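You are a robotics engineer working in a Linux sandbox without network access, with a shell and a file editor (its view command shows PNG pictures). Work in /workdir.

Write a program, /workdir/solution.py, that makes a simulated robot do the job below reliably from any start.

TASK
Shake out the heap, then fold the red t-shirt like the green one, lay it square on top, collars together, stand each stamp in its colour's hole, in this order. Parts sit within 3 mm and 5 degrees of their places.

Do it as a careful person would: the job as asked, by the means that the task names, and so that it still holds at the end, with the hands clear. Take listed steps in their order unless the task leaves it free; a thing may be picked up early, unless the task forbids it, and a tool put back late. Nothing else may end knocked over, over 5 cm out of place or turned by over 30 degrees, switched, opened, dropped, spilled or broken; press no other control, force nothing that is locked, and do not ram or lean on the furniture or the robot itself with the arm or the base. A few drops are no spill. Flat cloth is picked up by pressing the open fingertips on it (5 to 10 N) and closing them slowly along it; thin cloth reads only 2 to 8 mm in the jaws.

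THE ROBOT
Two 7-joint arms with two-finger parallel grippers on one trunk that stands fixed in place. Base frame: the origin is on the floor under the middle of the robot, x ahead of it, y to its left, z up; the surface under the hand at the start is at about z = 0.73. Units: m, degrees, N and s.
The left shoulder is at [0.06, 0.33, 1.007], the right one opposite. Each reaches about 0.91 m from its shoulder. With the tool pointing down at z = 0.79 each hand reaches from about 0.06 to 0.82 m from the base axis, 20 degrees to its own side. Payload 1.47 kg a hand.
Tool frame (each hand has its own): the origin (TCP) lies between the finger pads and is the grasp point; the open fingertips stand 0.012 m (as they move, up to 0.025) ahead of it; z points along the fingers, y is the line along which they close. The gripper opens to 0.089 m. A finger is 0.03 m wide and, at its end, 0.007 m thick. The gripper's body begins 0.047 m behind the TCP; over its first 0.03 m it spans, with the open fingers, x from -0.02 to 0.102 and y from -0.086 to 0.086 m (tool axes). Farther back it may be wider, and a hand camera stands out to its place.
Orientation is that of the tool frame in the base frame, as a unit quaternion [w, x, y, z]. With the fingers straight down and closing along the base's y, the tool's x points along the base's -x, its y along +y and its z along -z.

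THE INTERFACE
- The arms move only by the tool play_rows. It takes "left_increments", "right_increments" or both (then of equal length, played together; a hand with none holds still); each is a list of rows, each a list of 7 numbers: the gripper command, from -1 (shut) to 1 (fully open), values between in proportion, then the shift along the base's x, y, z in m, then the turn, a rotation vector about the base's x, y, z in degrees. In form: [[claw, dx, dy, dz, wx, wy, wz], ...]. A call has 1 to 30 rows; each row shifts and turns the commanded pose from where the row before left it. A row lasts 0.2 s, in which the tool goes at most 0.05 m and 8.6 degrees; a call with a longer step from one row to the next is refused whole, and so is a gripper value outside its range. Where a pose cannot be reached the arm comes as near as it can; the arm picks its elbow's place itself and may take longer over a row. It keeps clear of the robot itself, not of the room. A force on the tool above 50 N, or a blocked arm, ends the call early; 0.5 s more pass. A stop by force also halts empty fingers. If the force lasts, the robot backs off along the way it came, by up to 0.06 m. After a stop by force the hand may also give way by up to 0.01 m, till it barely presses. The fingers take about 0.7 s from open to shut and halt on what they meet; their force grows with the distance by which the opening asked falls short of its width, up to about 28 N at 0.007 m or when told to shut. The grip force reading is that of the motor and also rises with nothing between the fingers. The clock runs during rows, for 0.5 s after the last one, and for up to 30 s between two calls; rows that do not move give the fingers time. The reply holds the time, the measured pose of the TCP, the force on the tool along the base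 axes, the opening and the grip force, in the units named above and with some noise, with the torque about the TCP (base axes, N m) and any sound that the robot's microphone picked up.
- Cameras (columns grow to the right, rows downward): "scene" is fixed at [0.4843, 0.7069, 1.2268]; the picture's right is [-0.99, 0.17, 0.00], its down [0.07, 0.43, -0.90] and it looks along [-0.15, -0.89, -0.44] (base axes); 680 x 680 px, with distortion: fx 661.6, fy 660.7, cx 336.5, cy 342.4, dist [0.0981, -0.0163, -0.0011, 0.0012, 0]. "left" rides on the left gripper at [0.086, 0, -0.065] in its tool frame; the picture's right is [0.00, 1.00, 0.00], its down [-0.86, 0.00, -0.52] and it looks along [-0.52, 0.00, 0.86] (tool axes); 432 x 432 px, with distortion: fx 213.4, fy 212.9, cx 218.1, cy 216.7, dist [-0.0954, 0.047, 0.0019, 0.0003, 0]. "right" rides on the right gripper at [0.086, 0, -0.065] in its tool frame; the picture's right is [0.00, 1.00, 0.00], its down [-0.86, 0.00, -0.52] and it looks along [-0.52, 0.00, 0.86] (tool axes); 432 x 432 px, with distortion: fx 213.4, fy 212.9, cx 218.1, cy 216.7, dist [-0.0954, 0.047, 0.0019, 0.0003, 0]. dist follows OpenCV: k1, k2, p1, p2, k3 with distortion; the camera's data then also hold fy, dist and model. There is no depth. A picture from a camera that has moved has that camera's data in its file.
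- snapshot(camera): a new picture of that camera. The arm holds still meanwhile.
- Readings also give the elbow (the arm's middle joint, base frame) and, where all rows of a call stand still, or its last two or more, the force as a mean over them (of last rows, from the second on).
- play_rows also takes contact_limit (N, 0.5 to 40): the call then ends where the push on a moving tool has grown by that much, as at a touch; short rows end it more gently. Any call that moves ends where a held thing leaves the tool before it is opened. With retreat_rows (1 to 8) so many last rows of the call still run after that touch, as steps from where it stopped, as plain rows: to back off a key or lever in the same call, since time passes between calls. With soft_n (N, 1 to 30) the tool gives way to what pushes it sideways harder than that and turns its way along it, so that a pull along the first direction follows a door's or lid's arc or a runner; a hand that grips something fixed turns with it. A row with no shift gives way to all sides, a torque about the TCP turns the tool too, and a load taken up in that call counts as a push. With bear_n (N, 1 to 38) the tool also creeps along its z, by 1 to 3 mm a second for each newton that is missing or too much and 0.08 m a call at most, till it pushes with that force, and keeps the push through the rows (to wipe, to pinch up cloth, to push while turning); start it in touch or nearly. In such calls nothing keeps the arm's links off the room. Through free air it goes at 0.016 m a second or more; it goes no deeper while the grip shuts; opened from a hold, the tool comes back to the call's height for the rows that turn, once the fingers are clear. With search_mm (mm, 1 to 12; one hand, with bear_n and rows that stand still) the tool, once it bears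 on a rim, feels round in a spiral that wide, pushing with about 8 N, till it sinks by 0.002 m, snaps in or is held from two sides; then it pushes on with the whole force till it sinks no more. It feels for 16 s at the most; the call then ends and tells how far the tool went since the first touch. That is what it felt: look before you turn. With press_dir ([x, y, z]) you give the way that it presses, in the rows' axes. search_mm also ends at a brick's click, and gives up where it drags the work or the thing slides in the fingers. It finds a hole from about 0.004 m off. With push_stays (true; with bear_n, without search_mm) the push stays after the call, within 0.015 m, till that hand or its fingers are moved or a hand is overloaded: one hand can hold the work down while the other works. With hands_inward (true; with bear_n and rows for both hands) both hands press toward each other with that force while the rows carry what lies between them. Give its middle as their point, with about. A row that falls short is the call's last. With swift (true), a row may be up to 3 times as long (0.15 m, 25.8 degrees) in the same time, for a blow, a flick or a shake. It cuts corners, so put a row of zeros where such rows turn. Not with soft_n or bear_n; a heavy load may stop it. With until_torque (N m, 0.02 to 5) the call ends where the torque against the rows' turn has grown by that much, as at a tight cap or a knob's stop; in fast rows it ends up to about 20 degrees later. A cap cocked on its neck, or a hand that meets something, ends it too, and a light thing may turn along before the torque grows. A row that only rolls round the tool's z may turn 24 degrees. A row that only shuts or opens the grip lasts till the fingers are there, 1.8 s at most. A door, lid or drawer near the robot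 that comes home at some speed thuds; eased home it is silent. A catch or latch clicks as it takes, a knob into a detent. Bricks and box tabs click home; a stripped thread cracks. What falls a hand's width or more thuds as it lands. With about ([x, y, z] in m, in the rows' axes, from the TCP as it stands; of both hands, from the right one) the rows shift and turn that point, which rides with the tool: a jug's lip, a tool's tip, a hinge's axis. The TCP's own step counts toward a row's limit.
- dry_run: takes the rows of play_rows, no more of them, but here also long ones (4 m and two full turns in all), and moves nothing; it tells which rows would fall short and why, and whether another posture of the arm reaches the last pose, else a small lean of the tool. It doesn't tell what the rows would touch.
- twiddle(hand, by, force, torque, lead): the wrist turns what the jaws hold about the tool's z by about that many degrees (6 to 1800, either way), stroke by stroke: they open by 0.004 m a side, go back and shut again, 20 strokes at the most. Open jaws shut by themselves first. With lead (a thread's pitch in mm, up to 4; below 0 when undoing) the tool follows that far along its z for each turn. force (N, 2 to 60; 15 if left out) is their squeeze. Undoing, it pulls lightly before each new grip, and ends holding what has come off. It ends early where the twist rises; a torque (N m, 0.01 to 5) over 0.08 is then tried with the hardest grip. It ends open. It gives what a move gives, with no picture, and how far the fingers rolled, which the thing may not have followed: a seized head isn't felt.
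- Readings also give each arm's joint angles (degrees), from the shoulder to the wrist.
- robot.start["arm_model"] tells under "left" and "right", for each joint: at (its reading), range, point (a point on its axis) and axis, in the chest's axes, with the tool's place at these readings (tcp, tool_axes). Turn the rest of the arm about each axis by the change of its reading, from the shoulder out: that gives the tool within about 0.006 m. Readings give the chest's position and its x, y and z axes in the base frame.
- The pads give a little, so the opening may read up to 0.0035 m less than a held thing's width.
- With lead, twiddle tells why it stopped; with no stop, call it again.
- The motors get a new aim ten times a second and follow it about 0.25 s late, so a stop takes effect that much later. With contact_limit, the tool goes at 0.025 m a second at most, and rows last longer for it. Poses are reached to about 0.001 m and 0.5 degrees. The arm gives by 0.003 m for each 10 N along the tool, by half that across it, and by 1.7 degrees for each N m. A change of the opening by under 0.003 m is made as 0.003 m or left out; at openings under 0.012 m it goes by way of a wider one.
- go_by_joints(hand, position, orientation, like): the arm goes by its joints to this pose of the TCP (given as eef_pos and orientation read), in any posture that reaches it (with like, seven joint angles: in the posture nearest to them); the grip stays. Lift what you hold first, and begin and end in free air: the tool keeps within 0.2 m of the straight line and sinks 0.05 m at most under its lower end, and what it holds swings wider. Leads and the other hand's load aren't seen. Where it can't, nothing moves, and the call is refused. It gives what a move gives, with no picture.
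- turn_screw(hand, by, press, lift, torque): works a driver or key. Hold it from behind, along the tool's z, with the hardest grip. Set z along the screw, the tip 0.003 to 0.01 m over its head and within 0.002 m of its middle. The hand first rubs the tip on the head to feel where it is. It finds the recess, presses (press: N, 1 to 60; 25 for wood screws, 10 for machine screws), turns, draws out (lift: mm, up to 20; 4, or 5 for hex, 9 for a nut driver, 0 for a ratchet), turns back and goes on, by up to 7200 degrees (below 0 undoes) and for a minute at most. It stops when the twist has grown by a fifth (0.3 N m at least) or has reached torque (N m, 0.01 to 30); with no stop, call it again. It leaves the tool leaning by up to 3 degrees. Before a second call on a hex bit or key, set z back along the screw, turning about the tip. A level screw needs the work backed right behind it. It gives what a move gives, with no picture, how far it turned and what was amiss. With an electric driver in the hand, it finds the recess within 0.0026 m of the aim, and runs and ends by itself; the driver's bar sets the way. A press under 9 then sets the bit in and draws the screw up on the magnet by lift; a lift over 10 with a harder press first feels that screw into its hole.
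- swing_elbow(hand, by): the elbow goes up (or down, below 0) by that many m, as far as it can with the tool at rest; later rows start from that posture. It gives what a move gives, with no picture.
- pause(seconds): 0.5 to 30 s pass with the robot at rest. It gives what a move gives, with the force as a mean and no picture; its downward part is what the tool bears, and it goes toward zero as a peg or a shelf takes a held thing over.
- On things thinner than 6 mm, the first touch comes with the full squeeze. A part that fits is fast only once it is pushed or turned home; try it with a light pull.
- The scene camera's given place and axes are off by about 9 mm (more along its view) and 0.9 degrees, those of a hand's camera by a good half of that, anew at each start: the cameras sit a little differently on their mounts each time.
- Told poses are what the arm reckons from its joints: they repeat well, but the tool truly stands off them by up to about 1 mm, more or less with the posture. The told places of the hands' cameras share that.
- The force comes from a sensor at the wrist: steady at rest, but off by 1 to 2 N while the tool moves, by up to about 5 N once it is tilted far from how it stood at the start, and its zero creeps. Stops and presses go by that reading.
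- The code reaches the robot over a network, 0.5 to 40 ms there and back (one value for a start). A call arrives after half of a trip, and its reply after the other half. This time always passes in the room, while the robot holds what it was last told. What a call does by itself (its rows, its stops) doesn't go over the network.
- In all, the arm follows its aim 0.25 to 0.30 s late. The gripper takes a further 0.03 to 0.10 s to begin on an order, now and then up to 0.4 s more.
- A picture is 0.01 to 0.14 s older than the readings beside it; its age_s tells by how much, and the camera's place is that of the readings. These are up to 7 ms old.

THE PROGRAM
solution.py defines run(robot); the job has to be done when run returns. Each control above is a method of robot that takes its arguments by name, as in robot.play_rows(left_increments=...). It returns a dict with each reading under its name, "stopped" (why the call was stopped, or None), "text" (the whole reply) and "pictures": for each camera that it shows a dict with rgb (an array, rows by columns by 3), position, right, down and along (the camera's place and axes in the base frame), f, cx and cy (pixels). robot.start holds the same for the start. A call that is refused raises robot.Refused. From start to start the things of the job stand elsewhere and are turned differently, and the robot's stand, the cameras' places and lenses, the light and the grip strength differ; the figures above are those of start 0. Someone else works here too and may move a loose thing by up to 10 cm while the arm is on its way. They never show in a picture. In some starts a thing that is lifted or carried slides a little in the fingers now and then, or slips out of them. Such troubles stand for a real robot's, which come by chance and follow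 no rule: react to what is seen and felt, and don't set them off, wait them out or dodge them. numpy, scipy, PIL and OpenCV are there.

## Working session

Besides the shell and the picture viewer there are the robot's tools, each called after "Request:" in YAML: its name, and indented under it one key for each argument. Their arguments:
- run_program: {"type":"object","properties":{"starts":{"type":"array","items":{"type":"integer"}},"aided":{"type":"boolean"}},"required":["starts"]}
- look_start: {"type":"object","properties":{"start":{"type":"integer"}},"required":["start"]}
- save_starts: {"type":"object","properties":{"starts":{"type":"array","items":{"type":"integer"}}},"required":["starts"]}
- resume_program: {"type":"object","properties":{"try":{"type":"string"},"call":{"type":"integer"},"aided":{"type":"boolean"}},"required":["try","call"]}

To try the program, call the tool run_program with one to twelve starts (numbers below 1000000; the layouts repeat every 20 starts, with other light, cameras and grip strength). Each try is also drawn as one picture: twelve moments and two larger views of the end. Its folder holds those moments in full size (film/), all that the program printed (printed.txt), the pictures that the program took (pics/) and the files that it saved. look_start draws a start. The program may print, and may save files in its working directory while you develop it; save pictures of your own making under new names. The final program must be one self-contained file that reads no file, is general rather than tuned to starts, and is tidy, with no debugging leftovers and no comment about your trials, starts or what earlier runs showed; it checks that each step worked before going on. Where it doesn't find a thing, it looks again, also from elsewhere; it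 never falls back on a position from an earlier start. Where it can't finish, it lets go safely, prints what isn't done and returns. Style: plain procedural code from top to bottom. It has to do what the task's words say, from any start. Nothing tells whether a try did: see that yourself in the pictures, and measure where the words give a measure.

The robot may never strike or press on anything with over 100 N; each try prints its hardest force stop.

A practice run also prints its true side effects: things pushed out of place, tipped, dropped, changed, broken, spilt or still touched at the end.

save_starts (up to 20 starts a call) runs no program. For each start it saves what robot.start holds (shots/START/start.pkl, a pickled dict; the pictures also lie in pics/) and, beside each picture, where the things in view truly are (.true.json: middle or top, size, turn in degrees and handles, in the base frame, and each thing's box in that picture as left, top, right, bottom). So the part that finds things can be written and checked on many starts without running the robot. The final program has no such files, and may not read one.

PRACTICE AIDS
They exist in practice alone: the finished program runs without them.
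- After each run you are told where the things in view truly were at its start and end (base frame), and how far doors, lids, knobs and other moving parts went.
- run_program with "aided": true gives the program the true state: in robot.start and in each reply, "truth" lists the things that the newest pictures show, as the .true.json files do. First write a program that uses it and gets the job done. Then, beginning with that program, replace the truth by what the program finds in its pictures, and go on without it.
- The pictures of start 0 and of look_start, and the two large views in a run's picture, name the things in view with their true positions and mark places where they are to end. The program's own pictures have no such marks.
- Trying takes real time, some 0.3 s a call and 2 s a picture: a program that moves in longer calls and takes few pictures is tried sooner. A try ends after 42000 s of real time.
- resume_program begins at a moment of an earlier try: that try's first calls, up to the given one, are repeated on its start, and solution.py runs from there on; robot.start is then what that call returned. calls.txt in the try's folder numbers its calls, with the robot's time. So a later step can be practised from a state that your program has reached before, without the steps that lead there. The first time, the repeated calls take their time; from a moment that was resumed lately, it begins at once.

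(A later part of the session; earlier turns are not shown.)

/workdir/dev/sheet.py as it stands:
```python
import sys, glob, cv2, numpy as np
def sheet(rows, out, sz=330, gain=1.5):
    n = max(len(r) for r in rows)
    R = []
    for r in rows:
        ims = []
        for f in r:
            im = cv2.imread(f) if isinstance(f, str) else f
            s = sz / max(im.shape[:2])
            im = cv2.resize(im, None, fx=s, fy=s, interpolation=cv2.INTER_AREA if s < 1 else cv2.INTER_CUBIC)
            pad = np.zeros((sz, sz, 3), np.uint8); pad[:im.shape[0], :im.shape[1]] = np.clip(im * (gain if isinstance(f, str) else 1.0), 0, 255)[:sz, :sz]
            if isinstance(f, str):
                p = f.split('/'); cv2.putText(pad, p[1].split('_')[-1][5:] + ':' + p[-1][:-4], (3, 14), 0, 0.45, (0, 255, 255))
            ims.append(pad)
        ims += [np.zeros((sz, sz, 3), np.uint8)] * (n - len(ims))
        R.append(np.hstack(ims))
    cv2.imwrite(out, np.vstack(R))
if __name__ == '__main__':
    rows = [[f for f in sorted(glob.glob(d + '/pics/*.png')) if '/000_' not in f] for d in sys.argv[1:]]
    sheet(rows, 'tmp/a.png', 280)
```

```bash
cd /workdir && ls; ls tries* 2>/dev/null | tail -30; cat tmp/c27.py; cat tmp/c29.py; cat tmp/c30.py; cat tmp/c31.py; cat tmp/c32.py; cat dev/steps.sh
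```

```text
__pycache__
dev
pics
runs
shots
solution.py
src
start0
tmp
"""All piles of runs: c27.py size cols RUN..."""
import sys; sys.path.insert(0,'/workdir/dev')
from crep import *
ims=[]
for run in sys.argv[3:]:
  for d in sorted(glob.glob(f'runs/{run}_start*')):
    if not os.path.exists(d+'/calls.pkl'): continue
    ev=events(d); reds=[n for n,lab in ev if lab.startswith('seen red')]
    if not reds: continue
    S=shots(d); way=re.search(r"way\W+([FC])",open(d+'/log.txt').read())
    for m in reds:
        c=np.mean(list(S[m]['rings'].values()),0)-(0,0.14)
        im,pix=topview(S[m],f"{run}/{d.split('start')[1]} {way[1] if way else ''}",c,0.16,0.766,0.0007,marks=False)
        ims.append(np.uint8(255*(im/255.)**0.75))
cols=int(sys.argv[2]); sheet([ims[i:i+cols] for i in range(0,len(ims),cols)],'tmp/a.png',int(sys.argv[1]))
"""Spread, strip, packet and pile, turned upright: c29.py size RUN/lane[:round] ..."""
import sys; sys.path.insert(0,'/workdir/dev')
from crep import *
def upright(p,pose,half,z,label,res=0.0008):
    g=grid((-half[1],-half[0]),(half[1],half[0]),res)[::-1,:,::-1]
    im=colours_at(p,placed(pose,g),z); im=bgr(im); im=np.uint8(255*(im/255.)**0.65)
    grey=cv2.GaussianBlur(im,(0,0),1.2).astype(float); im=np.uint8(np.clip(grey+1.5*(grey-cv2.GaussianBlur(grey,(0,0),8)),0,255))
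    cv2.putText(im,label,(3,24),0,0.85,(0,255,255),2); return im
cols=[]
for a in sys.argv[2:]:
    run,k=a.split('/'); k,*r=k.split(':'); r=int(r[0]) if r else 0
    d=f'runs/{run}_start{k}'; S=shots(d); ev=events(d)
    end=[n for n,lab in ev if lab.startswith('seen red')][r]
    seen=[(n,lab) for n,lab in ev if lab.startswith('seen shirt') and n<end]
    f=[i for i,(n,lab) in enumerate(seen) if lab.startswith('seen shirt fold')][-1]
    col=[]
    for n,half in ((seen[f-2][0],(0.26,0.24)),(seen[f][0],(0.13,0.24)),(seen[f+1][0],(0.13,0.13))):
        g=garment(S[n],(0.47,0.2),0.734,'red')
        pose=box_of(g,247 if half[1]>0.2 else 67)[0] if half[0]<0.2 else np.r_[placed(fit_pattern(g),CHEST),fit_pattern(g)[2]]
        col.append(upright(S[n],pose,half,0.738,a,0.0008*half[0]/0.13))
    c=np.mean(list(S[end]['rings'].values()),0)-(0,0.14)
    col.append(upright(S[end],np.r_[c,0],(0.13,0.13),0.766,'pile'))
    cols.append(np.vstack([cv2.resize(i,(326,int(i.shape[0]*326/i.shape[1]))) for i in col]))
h=min(c.shape[0] for c in cols); im=np.hstack([c[:h] for c in cols]); s=int(sys.argv[1])/326
cv2.imwrite('tmp/a.png',cv2.resize(im,None,fx=s,fy=s,interpolation=cv2.INTER_AREA))
"""Table of piles against sleeves and strip widths: c30.py RUN..."""
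import sys; sys.path.insert(0,'/workdir/dev')
from crep import *
def widths(g,pose,ups): return edges(g,pose,ups)
for run in sys.argv[1:]:
 for d in sorted(glob.glob(f'runs/{run}_start*')):
    ev=events(d); reds=[n for n,lab in ev if lab.startswith('seen red')]
    if not reds: continue
    S=shots(d)
    for m in reds:
        seen=[(n,lab) for n,lab in ev if lab.startswith('seen shirt') and n<m]
        f=[i for i,(n,lab) in enumerate(seen) if lab.startswith('seen shirt fold')][-1]
        sp=survey(garment(S[seen[f-2][0]],(0.47,0.2),0.734,'red')); st=garment(S[seen[f][0]],(0.47,0.2),0.734,'red')
        e=edges(st,sp['pose'],[0.02,0.21,0.39])
        c=np.mean(list(S[m]['rings'].values()),0)-(0,0.14)
        g=garment(S[m],c,0.772,'red'); rim=g['rim']; x0,x1=rim[:,0].min(),rim[:,0].max()
        f0=rim[np.abs(rim[:,0]-x0-0.02)<0.004,1]-c[1]; c0=rim[rim[:,0]>x0+0.15,1]-c[1]
        print('%-12s sleeves %.3f %.3f | strip +1 %s -1 %s w %s | pile len %.3f fold %.3f collar %.3f  widen +y %.3f -y %.3f print y %.3f'%(d[5:],sp['sleeves'][1],sp['sleeves'][-1],e[0].round(3),e[1].round(3),e.sum(0).round(3),x1-x0,np.ptp(f0),np.ptp(c0),c0.max()-f0.max(),f0.min()-c0.min(),g['print'][:,1].mean()-c[1]))
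"""c31.py RUN size lane:first:last ... : seen states with misfit"""
import sys; sys.path.insert(0,'/workdir/dev')
from crep import *
rows=[]
for a in sys.argv[3:]:
    k,i,j=map(int,a.split(':')); d=f'runs/{sys.argv[1]}_start{k}'; S=shots(d); ev=[e for e in events(d) if e[1].startswith('seen shirt')][i:j]; row=[]
    for n,lab in ev:
        im,pix=topview(S[n],f'{k}#{n} '+lab[11:],(0.50,0.25),0.33); g=garment(S[n],(0.47,0.2),0.734,'red')
        im=np.uint8(255*(im/255.)**0.7)
        if g:
            survey(g); cv2.putText(im,'m%.1f h%s s%d/%d a%d'%(1000*min(g['misfit'],0.099),list(g['hems']),100*g['sleeves'][1],100*g['sleeves'][-1],g['pose'][2]%360),(3,430),0,0.7,(255,255,255),2)
        row.append(im)
    rows.append(row)
sheet(rows,'tmp/a.png',int(sys.argv[2]))
"""Side lays: c32.py RUN..."""
import sys; sys.path.insert(0,'/workdir/dev')
from crep import *
rows=[]
for run in sys.argv[1:]:
  for d in sorted(glob.glob(f'runs/{run}_start*')):
    prev=None; step=None; held=None; stretched=None; last=None
    for l in open(d+'/log.txt'):
        if l.startswith('#') and 'play_rows' in l: last=l
        if 'PEEK held' in l: held=float(re.search(r'[lr] \[\s*([-\d.]+)',last)[1])
        if '* stretched' in l: stretched=float(l.split()[2])
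        if '* STEP' in l: step=l.split()[2:]
        m=re.search(r'SHIRT \d+ .*area ([\d.]+) print (\d+) \[(.*?)\] misfit ([\d.]+) hems (\[.*?\]) collar (\w+) sleeves ([\d.]+) ([\d.]+)',l)
        if m:
            cur=dict(area=float(m[1]),up=int(m[2])>300,th=float(m[3].split()[2])%360,mis=min(float(m[4]),0.099),hems=m[5],s=(float(m[7]),float(m[8])))
            if step and step[0]=='side' and step[1]=='True' and prev:
                rows.append(('b' if held>0.55 else 'a','flip' if prev['up'] else 'same',int(round(prev['th']/90+0.25)%4),prev['mis'],d[5:],step[2:],prev,cur,stretched))
            prev=cur; step=None
for r in sorted(rows,key=lambda r:r[:4]):
    p,c=r[6],r[7]; print(r[0],r[1],'%-12s'%r[4],r[5],'from th %3d m %4.1f s %.2f/%.2f -> m %4.1f s %.3f/%.3f area %.3f span %.3f'%(p['th'],1000*p['mis'],*p['s'],1000*c['mis'],*c['s'],c['area'],r[8]))
#!/bin/bash
for d in runs/$1_start*; do echo "== ${d##*start}: $(grep -h '\* STEP\|\* ROUND\|\* LAID\|\* began\|\* ended\|CRASH\|REFUSED' $d/log.txt | awk '$2=="began"{t=$3;next} $2=="ended"{printf "[%d s]", $3-t;next} $2=="ROUND"{printf "| ";next} $2=="LAID"{printf "LAID ";next} $2!="STEP"{printf "%s ",$2;next} {printf "%s%s ", $3, ($4=="True"?"":($4=="None"?"(n)":"(X)"))}')"; done
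```

```bash
cd /workdir; bash dev/steps.sh 014; bash dev/steps.sh 015; python3 tmp/c30.py 013 014 015
```

```text
== 41: | rope rope diagonal shoulders side side side hem(n) shoulders side fold fold half pile LAID | tray rope rope diagonal hem side side side hem(n) shoulders side fold fold half pile LAID [5909 s]
== 42: | rope rope diagonal side fold fold half pile LAID | tray rope rope diagonal shoulders side side side hem(n) shoulders side fold fold half pile LAID [4710 s]
== 44: | rope rope diagonal shoulders side side fold fold half pile LAID | tray rope rope diagonal shoulders side(n) side fold fold half pile LAID | tray rope rope diagonal shoulders side side [5321 s]
== 45: | rope rope diagonal corner rope shoulders rope rope diagonal corner hem hem rope rope | rope rope shoulders hem hem rope rope diagonal corner shoulders rope rope diagonal [5317 s]
== 51: | rope rope diagonal shoulders rope rope diagonal corner side(n) shoulders hem side(n) side side fold fold half pile LAID | tray rope rope diagonal hem side side side shoulders side [5364 s]
== 52: | rope rope diagonal corner rope rope diagonal corner shoulders hem side side fold fold half pile LAID | tray rope rope diagonal corner rope rope diagonal corner hem hem [5384 s]
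== 54: | rope rope diagonal corner side(n) side side side hem(n) shoulders side fold fold half pile LAID | tray rope rope diagonal hem side(n) side side side hem(n) shoulders hem side fold fold half pile LAID [5748 s]
== 55: | rope rope diagonal shoulders side side side fold fold half pile LAID | tray rope rope diagonal corner rope rope diagonal hem side side side hem(n) shoulders side [5216 s]
== 56: | rope rope diagonal corner shoulders rope rope diagonal corner side(n) shoulders side side side hem(n) shoulders | side fold fold half pile LAID | tray rope rope diagonal shoulders side side [5225 s]
== 57: | rope rope diagonal corner rope rope diagonal corner(n) rope rope diagonal shoulders side side side | side side side hem(n) shoulders side fold fold half(n) | rope rope diagonal shoulders side [5213 s]
== 59: | rope rope diagonal shoulders hem side fold fold half pile LAID | tray rope rope diagonal corner hem hem rope rope(X) rope rope diagonal corner side(n) side(n) hem [4668 s]
== 73: | rope rope diagonal corner rope rope diagonal corner rope rope diagonal shoulders side(n) side fold fold half(X) half pile LAID | tray rope rope diagonal shoulders side side fold fold half pile LAID [5641 s]
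== 60: | rope rope diagonal hem(X) rope rope diagonal shoulders side(n) side fold | rope rope diagonal corner side(n) shoulders hem side(n) side side fold fold half pile LAID [4544 s]
== 63: | rope rope diagonal corner hem side(n) side fold fold half pile LAID [2408 s]
== 65: | rope rope diagonal corner side side side side shoulders side(n) side fold fold half pile LAID | tray rope rope diagonal shoulders side side side fold fold half pile LAID [5474 s]
== 66: | rope rope diagonal corner side side side fold fold half pile LAID | tray rope rope diagonal shoulders side(n) side side fold fold half pile LAID [4655 s]
== 67: | rope rope diagonal shoulders side fold fold half pile LAID | tray rope rope diagonal shoulders rope rope diagonal corner rope rope diagonal corner rope | rope rope diagonal shoulders hem [5239 s]
== 68: | rope rope diagonal shoulders side(n) side side side fold fold half pile LAID | tray rope rope diagonal corner side(n) side side side fold fold half [4344 s]
== 69: | rope rope diagonal shoulders side(n) side side side side fold fold half pile LAID | tray rope(X) rope rope diagonal shoulders hem side(n) side fold fold half pile LAID [5115 s]
== 70: | rope rope diagonal corner rope rope diagonal corner side side side side hem(n) shoulders side(n) side | side side fold fold half pile LAID | tray rope rope diagonal shoulders side(n) side [5349 s]
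== 72: | rope rope diagonal shoulders side(n) side side fold fold half pile LAID | tray rope rope diagonal shoulders rope rope diagonal hem side(n) side fold fold half pile LAID [5156 s]
== 77: | rope rope diagonal corner rope rope diagonal shoulders hem side side side side hem(n) shoulders | side(n) side fold fold half pile LAID | tray rope rope diagonal shoulders side(n) side [5244 s]
== 78: | rope rope diagonal corner side side side side hem(n) shoulders side(n) side fold fold half pile LAID | tray rope rope diagonal shoulders rope rope diagonal shoulders rope rope diagonal [5345 s]
== 93: | rope rope diagonal corner rope rope diagonal corner rope rope diagonal corner rope rope | rope rope diagonal corner rope rope diagonal corner rope rope diagonal corner rope rope [5255 s]
013_start0   sleeves 0.198 0.254 | strip +1 [0.097 0.092 0.087] -1 [0.096 0.095 0.088] w [0.193 0.187 0.175] | pile len 0.226 fold 0.192 collar 0.208  widen +y 0.008 -y 0.008 print y 0.003
013_start18  sleeves 0.245 0.243 | strip +1 [0.087 0.093 0.092] -1 [0.1   0.105 0.097] w [0.188 0.199 0.189] | pile len 0.272 fold 0.142 collar 0.208  widen +y 0.080 -y -0.014 print y -0.002
013_start3   sleeves 0.230 0.250 | strip +1 [0.087 0.089 0.084] -1 [0.095 0.101 0.097] w [0.182 0.19  0.18 ] | pile len 0.224 fold 0.196 collar 0.200  widen +y -0.004 -y 0.008 print y -0.002
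013_start6   sleeves 0.240 0.237 | strip +1 [0.102 0.098 0.097] -1 [0.098 0.106 0.102] w [0.2   0.204 0.199] | pile len 0.302 fold 0.066 collar 0.240  widen +y -0.002 -y 0.176 print y 0.015
013_start7   sleeves 0.260 0.213 | strip +1 [0.094 0.092 0.096] -1 [0.091 0.088 0.075] w [0.184 0.18  0.171] | pile len 0.236 fold 0.188 collar 0.214  widen +y 0.010 -y 0.016 print y 0.003
013_start8   sleeves 0.251 0.239 | strip +1 [0.1   0.11  0.099] -1 [0.093 0.097 0.096] w [0.193 0.207 0.194] | pile len 0.308 fold 0.116 collar 0.238  widen +y -0.034 -y 0.156 print y 0.026
013_start9   sleeves 0.207 0.246 | strip +1 [0.092 0.088 0.084] -1 [0.112 0.098 0.088] w [0.203 0.186 0.172] | pile len 0.236 fold 0.190 collar 0.226  widen +y 0.014 -y 0.022 print y 0.013
014_start41  sleeves 0.249 0.187 | strip +1 [0.084 0.09  0.091] -1 [0.091 0.095 0.094] w [0.175 0.185 0.185] | pile len 0.230 fold 0.192 collar 0.214  widen +y 0.018 -y 0.004 print y -0.001
014_start41  sleeves 0.248 0.180 | strip +1 [0.085 0.09  0.085] -1 [0.09  0.103 0.106] w [0.175 0.192 0.191] | pile len 0.228 fold 0.188 collar 0.214  widen +y 0.014 -y 0.012 print y 0.002
014_start42  sleeves 0.242 0.250 | strip +1 [0.082 0.09  0.081] -1 [0.088 0.094 0.093] w [0.169 0.184 0.174] | pile len 0.232 fold 0.184 collar 0.224  widen +y 0.014 -y 0.026 print y 0.004
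014_start42  sleeves 0.251 0.186 | strip +1 [0.088 0.091 0.094] -1 [0.076 0.092 0.096] w [0.165 0.184 0.191] | pile len 0.232 fold 0.190 collar 0.214  widen +y 0.012 -y 0.012 print y -0.005
014_start44  sleeves 0.235 0.248 | strip +1 [0.093 0.096 0.097] -1 [0.1   0.094 0.091] w [0.193 0.19  0.188] | pile len 0.228 fold 0.196 collar 0.222  widen +y 0.014 -y 0.012 print y -0.009
014_start44  sleeves 0.249 0.231 | strip +1 [0.085 0.085 0.082] -1 [0.085 0.089 0.084] w [0.17  0.175 0.166] | pile len 0.228 fold 0.180 collar 0.206  widen +y 0.018 -y 0.008 print y -0.006
014_start51  sleeves 0.252 0.238 | strip +1 [0.086 0.092 0.095] -1 [0.08  0.091 0.097] w [0.166 0.182 0.192] | pile len 0.232 fold 0.172 collar 0.264  widen +y 0.036 -y 0.056 print y 0.015
014_start52  sleeves 0.240 0.246 | strip +1 [0.089 0.092 0.094] -1 [0.082 0.095 0.097] w [0.17  0.187 0.191] | pile len 0.226 fold 0.188 collar 0.214  widen +y 0.012 -y 0.014 print y -0.004
014_start54  sleeves 0.243 0.178 | strip +1 [0.088 0.087 0.084] -1 [0.08  0.099 0.105] w [0.168 0.186 0.189] | pile len 0.224 fold 0.190 collar 0.210  widen +y 0.018 -y 0.002 print y -0.007
014_start54  sleeves 0.244 0.168 | strip +1 [0.083 0.091 0.086] -1 [0.093 0.098 0.094] w [0.176 0.189 0.18 ] | pile len 0.240 fold 0.192 collar 0.210  widen +y 0.010 -y 0.008 print y -0.012
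014_start55  sleeves 0.243 0.247 | strip +1 [0.088 0.095 0.09 ] -1 [0.075 0.087 0.083] w [0.164 0.182 0.173] | pile len 0.222 fold 0.190 collar 0.216  widen +y 0.010 -y 0.016 print y -0.011
014_start56  sleeves 0.249 0.177 | strip +1 [0.091 0.093 0.089] -1 [0.077 0.092 0.099] w [0.168 0.185 0.188] | pile len 0.228 fold 0.192 collar 0.216  widen +y 0.018 -y 0.006 print y -0.005
014_start59  sleeves 0.192 0.244 | strip +1 [0.081 0.086 0.077] -1 [0.092 0.1   0.091] w [0.173 0.185 0.168] | pile len 0.224 fold 0.180 collar 0.216  widen +y 0.022 -y 0.014 print y 0.018
014_start73  sleeves 0.241 0.218 | strip +1 [0.092 0.088 0.086] -1 [0.082 0.088 0.085] w [0.174 0.176 0.17 ] | pile len 0.226 fold 0.178 collar 0.206  widen +y 0.010 -y 0.018 print y -0.005
014_start73  sleeves 0.222 0.246 | strip +1 [0.083 0.089 0.081] -1 [0.078 0.092 0.095] w [0.161 0.181 0.176] | pile len 0.224 fold 0.184 collar 0.210  widen +y 0.016 -y 0.010 print y 0.002
015_start60  sleeves 0.253 0.239 | strip +1 [0.081 0.083 0.074] -1 [0.082 0.081 0.079] w [0.163 0.164 0.153] | pile len 0.224 fold 0.166 collar 0.198  widen +y 0.010 -y 0.022 print y 0.008
015_start63  sleeves 0.197 0.253 | strip +1 [0.081 0.076 0.066] -1 [0.085 0.083 0.082] w [0.165 0.159 0.148] | pile len 0.230 fold 0.162 collar 0.188  widen +y 0.012 -y 0.014 print y 0.003
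015_start65  sleeves 0.249 0.175 | strip +1 [0.085 0.085 0.081] -1 [0.088 0.082 0.075] w [0.173 0.166 0.156] | pile len 0.226 fold 0.176 collar 0.200  widen +y 0.012 -y 0.012 print y -0.004
015_start65  sleeves 0.254 0.239 | strip +1 [0.082 0.094 0.103] -1 [0.078 0.066 0.055] w [0.16  0.16  0.158] | pile len 0.232 fold 0.154 collar 0.242  widen +y 0.030 -y 0.058 print y 0.006
015_start66  sleeves 0.237 0.248 | strip +1 [0.077 0.074 0.062] -1 [0.087 0.087 0.092] w [0.164 0.161 0.154] | pile len 0.230 fold 0.164 collar 0.192  widen +y 0.020 -y 0.008 print y -0.001
015_start66  sleeves 0.255 0.239 | strip +1 [0.087 0.087 0.08 ] -1 [0.078 0.081 0.079] w [0.165 0.167 0.158] | pile len 0.224 fold 0.166 collar 0.208  widen +y 0.018 -y 0.024 print y -0.005
015_start67  sleeves 0.251 0.177 | strip +1 [0.085 0.086 0.091] -1 [0.079 0.084 0.068] w [0.165 0.17  0.159] | pile len 0.222 fold 0.172 collar 0.254  widen +y 0.028 -y 0.054 print y 0.011
015_start68  sleeves 0.249 0.244 | strip +1 [0.082 0.083 0.076] -1 [0.086 0.08  0.074] w [0.167 0.163 0.15 ] | pile len 0.226 fold 0.168 collar 0.202  widen +y 0.022 -y 0.012 print y 0.003
015_start69  sleeves 0.248 0.235 | strip +1 [0.095 0.099 0.086] -1 [0.064 0.069 0.069] w [0.159 0.168 0.155] | pile len 0.226 fold 0.162 collar 0.200  widen +y 0.018 -y 0.020 print y 0.005
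015_start69  sleeves 0.202 0.245 | strip +1 [0.079 0.077 0.071] -1 [0.081 0.08  0.081] w [0.161 0.158 0.152] | pile len 0.226 fold 0.158 collar 0.194  widen +y 0.024 -y 0.012 print y 0.011
015_start70  sleeves 0.254 0.236 | strip +1 [0.092 0.093 0.084] -1 [0.077 0.079 0.077] w [0.169 0.172 0.16 ] | pile len 0.226 fold 0.172 collar 0.202  widen +y 0.014 -y 0.016 print y 0.013
015_start72  sleeves 0.241 0.247 | strip +1 [0.082 0.081 0.079] -1 [0.074 0.074 0.076] w [0.156 0.156 0.154] | pile len 0.232 fold 0.152 collar 0.184  widen +y 0.016 -y 0.016 print y -0.008
015_start72  sleeves 0.253 0.168 | strip +1 [0.102 0.08  0.073] -1 [0.078 0.084 0.086] w [0.18  0.165 0.159] | pile len 0.222 fold 0.164 collar 0.222  widen +y 0.018 -y 0.040 print y 0.014
015_start77  sleeves 0.249 0.186 | strip +1 [0.09  0.085 0.083] -1 [0.084 0.082 0.074] w [0.174 0.167 0.157] | pile len 0.232 fold 0.172 collar 0.228  widen +y 0.034 -y 0.022 print y 0.003
015_start78  sleeves 0.252 0.200 | strip +1 [0.083 0.079 0.072] -1 [0.085 0.085 0.084] w [0.167 0.165 0.156] | pile len 0.226 fold 0.162 collar 0.238  widen +y 0.024 -y 0.052 print y 0.009
```

```bash
cd /workdir && python3 tmp/c27.py 300 6 014 015
```

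```text
(no output)
```

View /workdir/tmp/a.png

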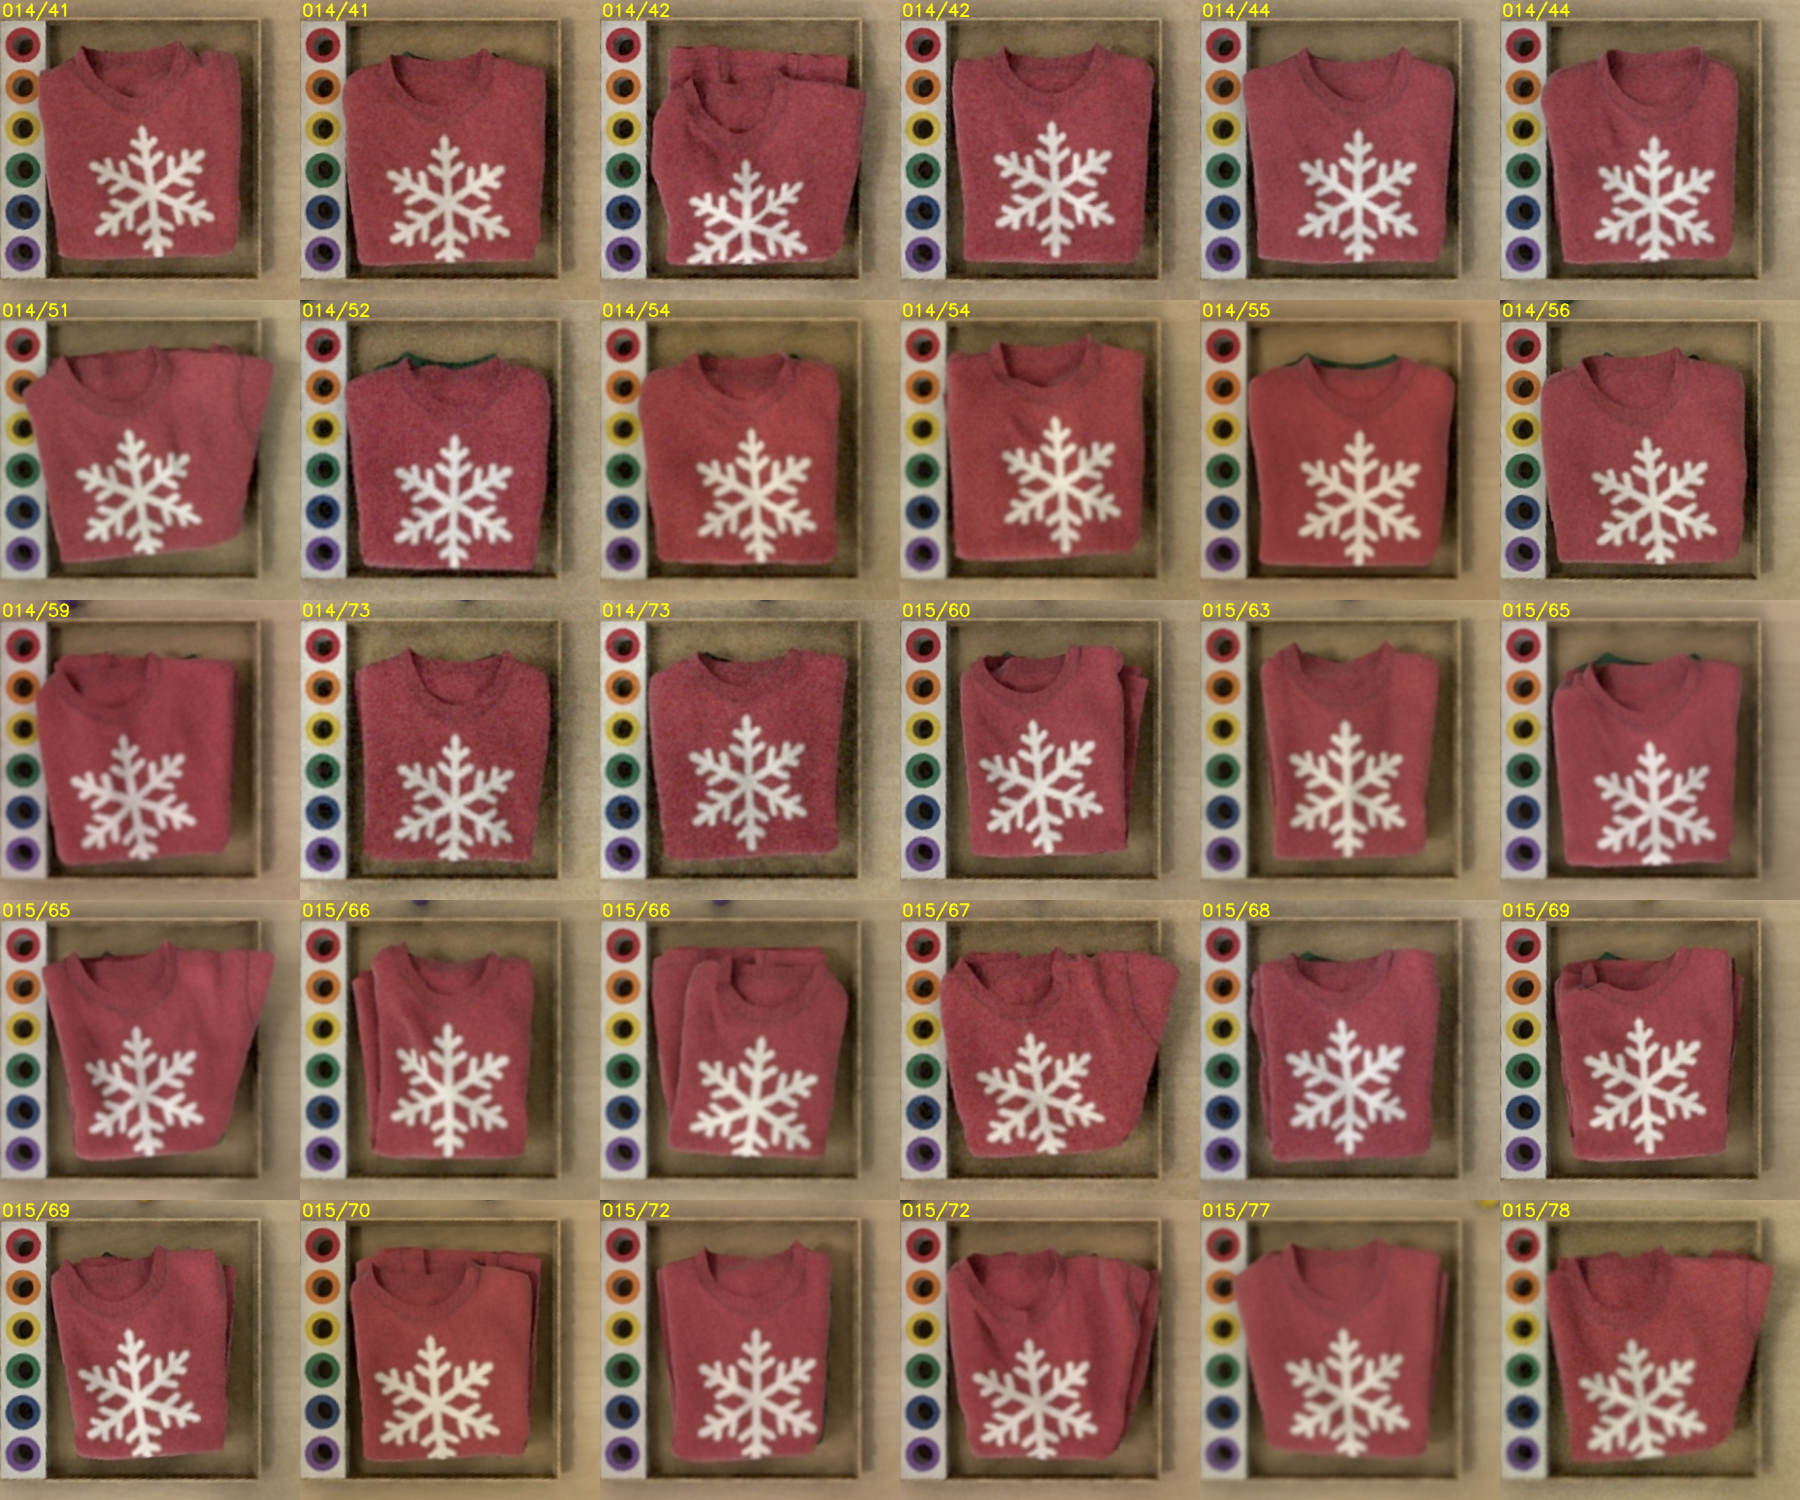

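```bash
cd /workdir && ls runs/014_start41 | head -20; ls runs/014_start41/film | head; for d in runs/014_start4[12] runs/014_start54 runs/014_start73 runs/015_start6[03569] runs/015_start72; do echo $d; grep -h 'TRUE' $d/log.txt | tail -1; grep -h LAID $d/log.txt | tail -1; done
```

```text
calls.pkl
calls.txt
film
film.png
log.txt
pics
printed.txt
solution.py
00_0s.png
01_101s.png
02_249s.png
03_384s.png
04_507s.png
05_660s.png
06_808s.png
07_898s.png
08_994s.png
09_1102s.png
runs/014_start41
  * TRUE {'centre': [0.353, -0.264, 0.767], 'corners': [[0.249, -0.176, 0.775], [0.264, -0.362, 0.757], [0.45, -0.368, 0.767], [0.438, -0.155, 0.762]], 'top_z': 0.785, 'own_corners': [[0.457, -0.216, 0.762], [0.434, -0.285, 0.767], [0.412, -0.335, 0.781], [0.389, -0.267, 0.76]], 'lies_open': 0.3, 'neck': [0.462, -0.252, 0.762]}
  * LAID [1.27 1.89 0.51 0.82 0.28 0.42 0.57] [ 0.024 -0.     0.024  0.016] [0.2269 0.2304] [-0.0015 -0.0104]
runs/014_start42
  * TRUE {'centre': [0.356, -0.272, 0.768], 'corners': [[0.254, -0.18, 0.776], [0.258, -0.364, 0.768], [0.456, -0.377, 0.76], [0.457, -0.167, 0.766]], 'top_z': 0.788, 'own_corners': [[0.445, -0.245, 0.767], [0.426, -0.29, 0.77], [0.417, -0.323, 0.763], [0.413, -0.273, 0.769]], 'lies_open': 0.3, 'neck': [0.467, -0.269, 0.756]}
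  * LAID [1.27 1.73 0.43 0.83 0.23 0.28 0.5 ] [0.024  0.0059 0.02   0.0141] [0.224  0.2371] [0.0054 0.0043]
runs/014_start54
  * TRUE {'centre': [0.361, -0.261, 0.767], 'corners': [[0.257, -0.169, 0.77], [0.267, -0.362, 0.765], [0.465, -0.366, 0.774], [0.463, -0.165, 0.776]], 'top_z': 0.788, 'own_corners': [[0.42, -0.181, 0.77], [0.437, -0.291, 0.762], [0.438, -0.292, 0.776], [0.4, -0.261, 0.759]], 'lies_open': 0.31, 'neck': [0.479, -0.255, 0.757]}
  * LAID [1.27 1.57 0.66 0.65 0.11 0.69 0.62] [0.018  0.0162 0.0241 0.0099] [0.2188 0.2405] [0.014 0.01 ]
runs/014_start73
  * TRUE {'centre': [0.36, -0.468, 0.767], 'corners': [[0.257, -0.381, 0.776], [0.268, -0.562, 0.759], [0.458, -0.568, 0.769], [0.443, -0.36, 0.757]], 'top_z': 0.787, 'own_corners': [[0.445, -0.439, 0.763], [0.448, -0.503, 0.773], [0.413, -0.486, 0.767], [0.397, -0.477, 0.766]], 'lies_open': 0.29, 'neck': [0.462, -0.462, 0.757]}
  * LAID [1.   1.48 0.84 0.83 0.72 0.45 0.2 ] [0.016 0.002 0.02  0.01 ] [0.2192 0.2237] [-0.0005  0.0112]
runs/015_start60
  * TRUE None
  * LAID [0.83 1.03 0.58 0.93 0.05 0.42 0.57] [0.0141 0.0039 0.008  0.0061] [0.2036 0.2256] [-0.0081  0.0067]
runs/015_start63
  * TRUE None
  * LAID [0.58 0.64 0.31 0.94 0.12 0.12 0.59] [0.0059 0.0082 0.0061 0.0099] [0.1925 0.2346] [-0.0019  0.0025]
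runs/015_start65
  * TRUE None
  * LAID [ 2.47  2.59 20.55  1.5   3.17  0.21  0.66] [0.042 0.01  0.026 0.01 ] [0.2297 0.247 ] [-0.0053 -0.001 ]
runs/015_start66
  * TRUE None
  * LAID [0.94 1.5  0.   0.8  0.39 0.48 0.52] [0.016  0.0041 0.016  0.006 ] [0.212 0.228] [ 0.006  -0.0104]
runs/015_start69
  * TRUE None
  * LAID [0.94 0.81 0.9  0.99 1.89 0.46 0.63] [0.002 0.004 0.016 0.008] [0.1996 0.2277] [-0.0108 -0.0038]
runs/015_start72
  * TRUE None
  * LAID [1.65 2.5  0.   1.02 0.89 0.69 0.61] [0.028  0.002  0.022  0.0081] [0.228 0.228] [-0.0136 -0.0105]
```

```bash
cd /workdir && cat dev/crep.py dev/off.py dev/cfake.py
```

```text
"""Sheet of the shirt as seen after each step: crep.py RUN size first last lanes..."""
import sys, re; sys.path.insert(0,'/workdir/dev')
from off import *
def events(d):
    out, last, step, tag = [], None, 'heap', None
    for line in open(d + '/log.txt'):
        m = re.match(r'#(\d+) SNAP (\w+)', line)
        if m:
            last = int(m[1])
            if tag: out.append((last, 'peek ' + tag + ' ' + m[2])); tag = None
        elif '* PEEK' in line: tag = line.split()[2]
        elif '* STEP' in line: w = line.split(); step = w[2] + ('' if w[3] == 'True' else ' X')
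        elif '* SEEN' in line: out.append((last, 'seen ' + line.split()[2] + ' ' + step)); step = '?'
    return out
def topview(p, label, centre, half=0.33, z=0.734, res=0.0015, marks=True):
    lo, hi = np.array(centre) - half, np.array(centre) + half
    im = bgr(colours_at(p, grid(lo, hi, res), z))[::-1, ::-1].copy()
    pix = lambda q: np.round(np.c_[(hi[1] - q[:, 1]) / res, (hi[0] - q[:, 0]) / res]).astype(np.int32)
    t = p['truth'].get('red t-shirt')
    if t and marks and 'own_corners' in t:
        for q, c in zip(pix(np.array(t['own_corners'] + [t['neck']])), [(255, 255, 0)] * 2 + [(0, 255, 0)] * 2 + [(255, 0, 0)]): cv2.circle(im, tuple(q), 4, c, -1)
        label += ' %.0f%%' % (100 * t['lies_open'])
    cv2.putText(im, label, (3, 24), 0, 0.85, (0, 255, 255), 2)
    return im, pix
if __name__ == '__main__':
    run, size, a, b = sys.argv[1], *map(int, sys.argv[2:5]); rows = []
    for k in sys.argv[5:]:
        d = f'runs/{run}_start{k}'; S = shots(d); ev = [e for e in events(d) if e[1].startswith('seen shirt')]
        rows.append([topview(S[n], f'{k}#{n} ' + lab[11:], (0.49, 0.27 - 0.15 * (int(k) % 20 == 13)), 0.36)[0] for n, lab in ev[a:b]])
    sheet(rows, 'tmp/a.png', size)
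"""Offline access to the program's functions and to saved pictures."""
import sys, glob, json, pickle, os
sys.path.insert(0, '/workdir/dev')
import numpy as np, cv2
np.set_printoptions(precision=4, suppress=True, linewidth=220)
def note(*a, **k): pass
for _f in sorted(glob.glob('/workdir/src/*.py')):
    exec(compile(open(_f).read(), _f, 'exec'))
from sheet import sheet
def load(path, mount=np.zeros(6)):
    path = path[:-4] if path.endswith('.png') else path
    p = json.load(open(path + '.json'))
    p = {k: (np.array(v) if isinstance(v, list) else v) for k, v in p.items()}
    p['rgb'] = cv2.imread(path + '.png')[:, :, ::-1].copy()
    p['told'] = p['position'], np.array([p['right'], p['down'], p['along']])
    return corrected(p, mount)
def bgr(rgb, gain=None):
    gain = gain or 130 / max(np.percentile(rgb.max(-1), 70), 1)
    return np.clip(rgb[..., ::-1] * gain, 0, 255).astype(np.uint8).copy()
def calls(d):
    f = open(d + '/calls.pkl', 'rb'); out = []
    while True:
        try: out.append(pickle.load(f))
        except EOFError: return out
def shots(d):
    """{call number: picture as the program had it (with 'truth')}"""
    cs = calls(d); files = [f for f in sorted(glob.glob(d + '/pics/*.png'), key=lambda f: int(os.path.basename(f).split('_')[0])) if '/000_' not in f]
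    out = {}
    snaps = [(i + 1, c) for i, c in enumerate(cs) if c[0] == 'snapshot']
    for (n, c), f in zip(snaps, files):
        cam = c[1]['camera']; st = c[3]
        p = load(f, st['mount'].get(cam, np.zeros(6))); p['white'] = (st['white'] or {}).get(cam); p['cam'] = cam
        p['truth'] = {t['name']: t for t in c[2].get('truth', [])}; p['rings'] = st['rings']
        out[n] = p
    return out
def use_model(k):
    st = pickle.load(open(f'/workdir/shots/{k % 20}/start.pkl', 'rb'))
    state.update(reply=st, model=st['arm_model'], chest=np.array(st['chest position']), wall=-0.48 - 0.2 * (k % 20 == 13))
    state['aim'] = {h: measured(h, at(yaw=0, width=WIDE)) for h in HANDS}
    return st
"""Kinematic robot + a crude one-layer cloth + flat-shaded pictures: for code paths only."""
import sys; sys.path.insert(0, '/workdir/dev')
import off
from kfake import *
from scipy.spatial import Delaunay
WHITE = np.array([200., 195, 185])
def paint(t, v=0.55): return tuple(float(x) for x in np.array(dict(zip(COLOURS, TINTS), wood=WOOD, white=np.ones(3) / 3)[t]) * 3 * WHITE * v)
class CFake(KFake):
    def __init__(s, k, seed=0, flat=None):
        super().__init__(k)
        s.dy = -0.2 * (k == 13); rng = np.random.default_rng(seed)
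        rim = along(np.r_[OUTLINE, OUTLINE[:1]], 0.02); poly = OUTLINE.astype(np.float32)
        G = grid((-0.24, 0.0), (0.25, 0.44), 0.02).reshape(-1, 2)
        G = G[[cv2.pointPolygonTest(poly, tuple(map(float, p)), True) > 0.011 for p in G]]
        s.uv = np.r_[rim, G]; T = Delaunay(s.uv + rng.normal(0, 1e-5, s.uv.shape)).simplices
        s.T = T[[cv2.pointPolygonTest(poly, tuple(map(float, p)), True) > 0.0005 for p in s.uv[T].mean(1)]]
        E = np.unique(np.sort(np.r_[s.T[:, :2], s.T[:, 1:], s.T[:, ::2]], 1), axis=0)
        n = len(s.uv); s.E = E; s.L = length(s.uv[E[:, 0]] - s.uv[E[:, 1]])
        D = np.zeros((len(E), n)); D[np.arange(len(E)), E[:, 0]] = 1; D[np.arange(len(E)), E[:, 1]] = -1
        import scipy.sparse as sp
        s.k = 150.; s.Dt = sp.csr_matrix(D.T); s.A = np.eye(n) + s.k * D.T @ D
        s.pins = {}; s.factor()
        if flat is not None:
            s.x = np.c_[placed(flat, s.uv), np.full(n, TABLE)]
        else:
            p = s.uv - (0, 0.2)
            for _ in range(3):
                d = heading(rng.uniform(0, 360)); c = np.median(p @ d); p = p - 2 * np.maximum(p @ d - c - 0.02, 0)[:, None] * d
            s.x = np.c_[p - p.mean(0) + (0.42, 0.155 + s.dy), np.full(n, TABLE)]
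        s.v = np.zeros((n, 3)); s.awake = 0; s.cost = 0; s.film = []; s.prev = {}
    def factor(s):
        s.idx = np.concatenate([p[0] for p in s.pins.values()] + [np.zeros(0, int)]).astype(int)
        A = s.A.copy(); A[s.idx, s.idx] += 3000; s.inv = np.linalg.inv(A).astype(np.float32)
    def force(s, h): return 0
    def width(s, h): return s.w[h] if s.w[h] > 0.005 else 0.004 * (h in s.pins)
    def row(s, kw):
        for h in HANDS:
            if s.w[h] < 0.005 and s.prev.get(h, (0, 0, 1))[2] >= 0.005:
                q = s.R[h].inv().apply(s.x - s.p[h])
                idx = np.where((np.abs(q[:, 0]) < 0.017) & (np.abs(q[:, 1]) < 0.019) & (q[:, 2] < 0.04) & (q[:, 2] > 0))[0]
                if len(idx): s.pins[h] = idx, q[idx] * (1, 0.9, 1); s.factor()
            if s.w[h] > 0.005 and h in s.pins: del s.pins[h]; s.factor()
        now = {h: s.R[h].apply(q) + s.p[h] for h, (i, q) in s.pins.items()}
        s.awake = 6 if s.pins else s.awake - 1
        if s.awake > 0:
            s.cost += 0.2; goal = np.concatenate(list(now.values()) + [np.zeros((0, 3))]); was = s.x[s.idx].copy(); N = 12; dt = 0.2 / N
            for i in range(N):
                y = s.x + dt * s.v * 0.95 + (0, 0, -9.8 * dt * dt); x = y.copy(); tgt = was + (goal - was) * (i + 1) / N; f = np.zeros_like(x)
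                for it in range(8):
                    d = x[s.E[:, 0]] - x[s.E[:, 1]]; l = length(d) + 1e-9
                    b = y + f + s.k * (s.Dt @ (d * (s.L / l)[:, None])); b[s.idx] += 3000 * tgt
                    x = s.x + s.inv @ (b - s.A @ s.x - np.bincount(s.idx, minlength=len(x))[:, None] * 3000 * s.x).astype(np.float32)
                    f[:, 2] = np.maximum(f[:, 2] + (TABLE - x[:, 2]) * 1.0, 0)
                    t = f[:, :2] - (x - s.x)[:, :2]; f[:, :2] = t * np.minimum(1, 0.6 * f[:, 2] / (length(t) + 1e-12))[:, None]
                x[:, 2] = np.maximum(x[:, 2], TABLE)
                s.v = (x - s.x) / dt; s.x = x
        else: s.v *= 0
        s.prev = {h: (0, 0, s.w[h]) for h in HANDS}
        if kw.get('contact_limit') and len(s.pins) == 2:
            m = [s.uv[s.pins[h][0]].mean(0) for h in HANDS]
            if length(now['left'].mean(0) - now['right'].mean(0)) > length(m[0] - m[1]): return 'touch'
    def snapshot(s, camera):
        p = s.camera(camera); p['place'] = p['position']; p['axes'] = np.array([p['right'], p['down'], p['along']])
        im = np.zeros((432, 432, 3), np.uint8); im[:] = paint('wood')
        def fill(xy, z, col):
            px = project(p, xy, z)
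            if px.min() > -2000: cv2.fillPoly(im, [np.round(px * 16).astype(np.int32)], col, cv2.LINE_AA, 4)
        box = lambda c, a, b: along(np.array(c) + np.array([(-a, -b), (a, -b), (a, b), (-a, b), (-a, -b)]), 0.02)
        disc = lambda c, r: np.array(c) + r * heading(np.arange(0, 360, 10))
        fill(box((0.367, -0.128 + s.dy), 0.145, 0.025), STRIP_Z, paint('white', 1))
        for i, c in enumerate(COLOURS): fill(disc((0.482 - 0.0462 * i, -0.128 + s.dy), 0.02), STRIP_Z, paint(c))
        fill(box((0.367, -0.268 + s.dy), 0.108, 0.088), STRIP_Z - 0.004, paint('green')); fill(disc((0.325, -0.268 + s.dy), 0.04), STRIP_Z, paint('white', 1))
        X = s.x[s.T]; U = s.uv[s.T]
        cr = lambda a: (a[:, 1, 0] - a[:, 0, 0]) * (a[:, 2, 1] - a[:, 0, 1]) - (a[:, 1, 1] - a[:, 0, 1]) * (a[:, 2, 0] - a[:, 0, 0])
        front = cr(X) * cr(U) < 0; flake = front & (length(U.mean(1) - (0, 0.26)) < 0.045)
        for i in np.argsort(flake): fill(X[i, :, :2], X[i, :, 2] + 0.004, paint('white', 1) if flake[i] else paint('red', 0.5 if front[i] else 0.35))
        for side in (1, -1):
            c = np.array([(a, side * (s.w[camera] / 2 + b), c) for a in (-0.015, 0.015) for b in (0, 0.012) for c in (-0.03, 0.018)])
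            c = s.R[camera].apply(c) + s.p[camera]; px = project(p, c[:, :2], c[:, 2]); px = px[px.min(1) > -2000]
            if len(px) > 2: cv2.fillConvexPoly(im, cv2.convexHull(px.astype(np.int32)), (25, 25, 25))
        p['rgb'] = im
        if s.p[camera][2] > 1.0: s.film.append(im[..., ::-1].copy())
        return dict(pictures={camera: p})
def start(k, seed=0, flat=None):
    r = CFake(k, seed, flat); st = r.start
    state.clear(); state.update(model=st['arm_model'], chest=np.array(st['chest position']))
    state.update(robot=r, reply=r.reply(), model=st['arm_model'], chest=np.array(st['chest position']), mount={h: np.zeros(6) for h in HANDS},
                 white={h: WHITE for h in HANDS}, wall=-0.484 + r.dy, began=time.time(), grips=[],
                 rings={c: np.array((0.482 - 0.0462 * i, -0.128 + r.dy)) for i, c in enumerate(COLOURS)})
    state['aim'] = {h: measured(h, at(yaw=0, width=WIDE)) for h in HANDS}
    for h in HANDS:
        swing(h, *home(h))
    return r
def verbose(*a):
    print(*[round(v, 4) if isinstance(v, float) else v for v in a], flush=True)
if __name__ == '__main__':
    k, seed = int(sys.argv[1]), int(sys.argv[2])
    show = ('SHIRT', 'STEP', 'FOLDED', 'PILE', 'LAID', 'stretched', 'option', 'ROUND')
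    off.note = lambda *a: verbose(*(a[:3] if a[0] == 'option' else a)) if a[0] in show else None
    flat = [float(v) for v in sys.argv[3:]] or None
    P.update(eval(os.environ.get('P', '{}')))
    r = start(k, seed, flat); t = time.time()
    da = off.spreading_step
    def cheat(shirt, step, side):
        ok = da(shirt, step, side)
        if ok and step in ('side', 'hem', 'shoulders'):
            x = r.x[:, :2] - r.x[:, :2].mean(0); fits = []
            for m in (1, -1):
                u = (r.uv - r.uv.mean(0)) * (m, 1)
                th = np.degrees(np.arctan2((u[:, 0] * x[:, 1] - u[:, 1] * x[:, 0]).sum(), (u * x).sum())) + 90
                fits.append(placed((*r.x[:, :2].mean(0), th), u))
            r.x[:, :2] = min(fits, key=lambda f: length(f - r.x[:, :2]).mean())
        return ok
    off.spreading_step = cheat
    try: fold_shirt()
    finally:
        print('cloth s', round(r.cost), 'robot s', round(r.r['t']), 'real', round(time.time() - t), 'worst', np.min(r.worst, 0)[:3], np.max(r.worst, 0)[3])
        sheet([r.film[i:i + 7] for i in range(0, len(r.film), 7)], '/workdir/tmp/f%d.png' % seed, 260)
```

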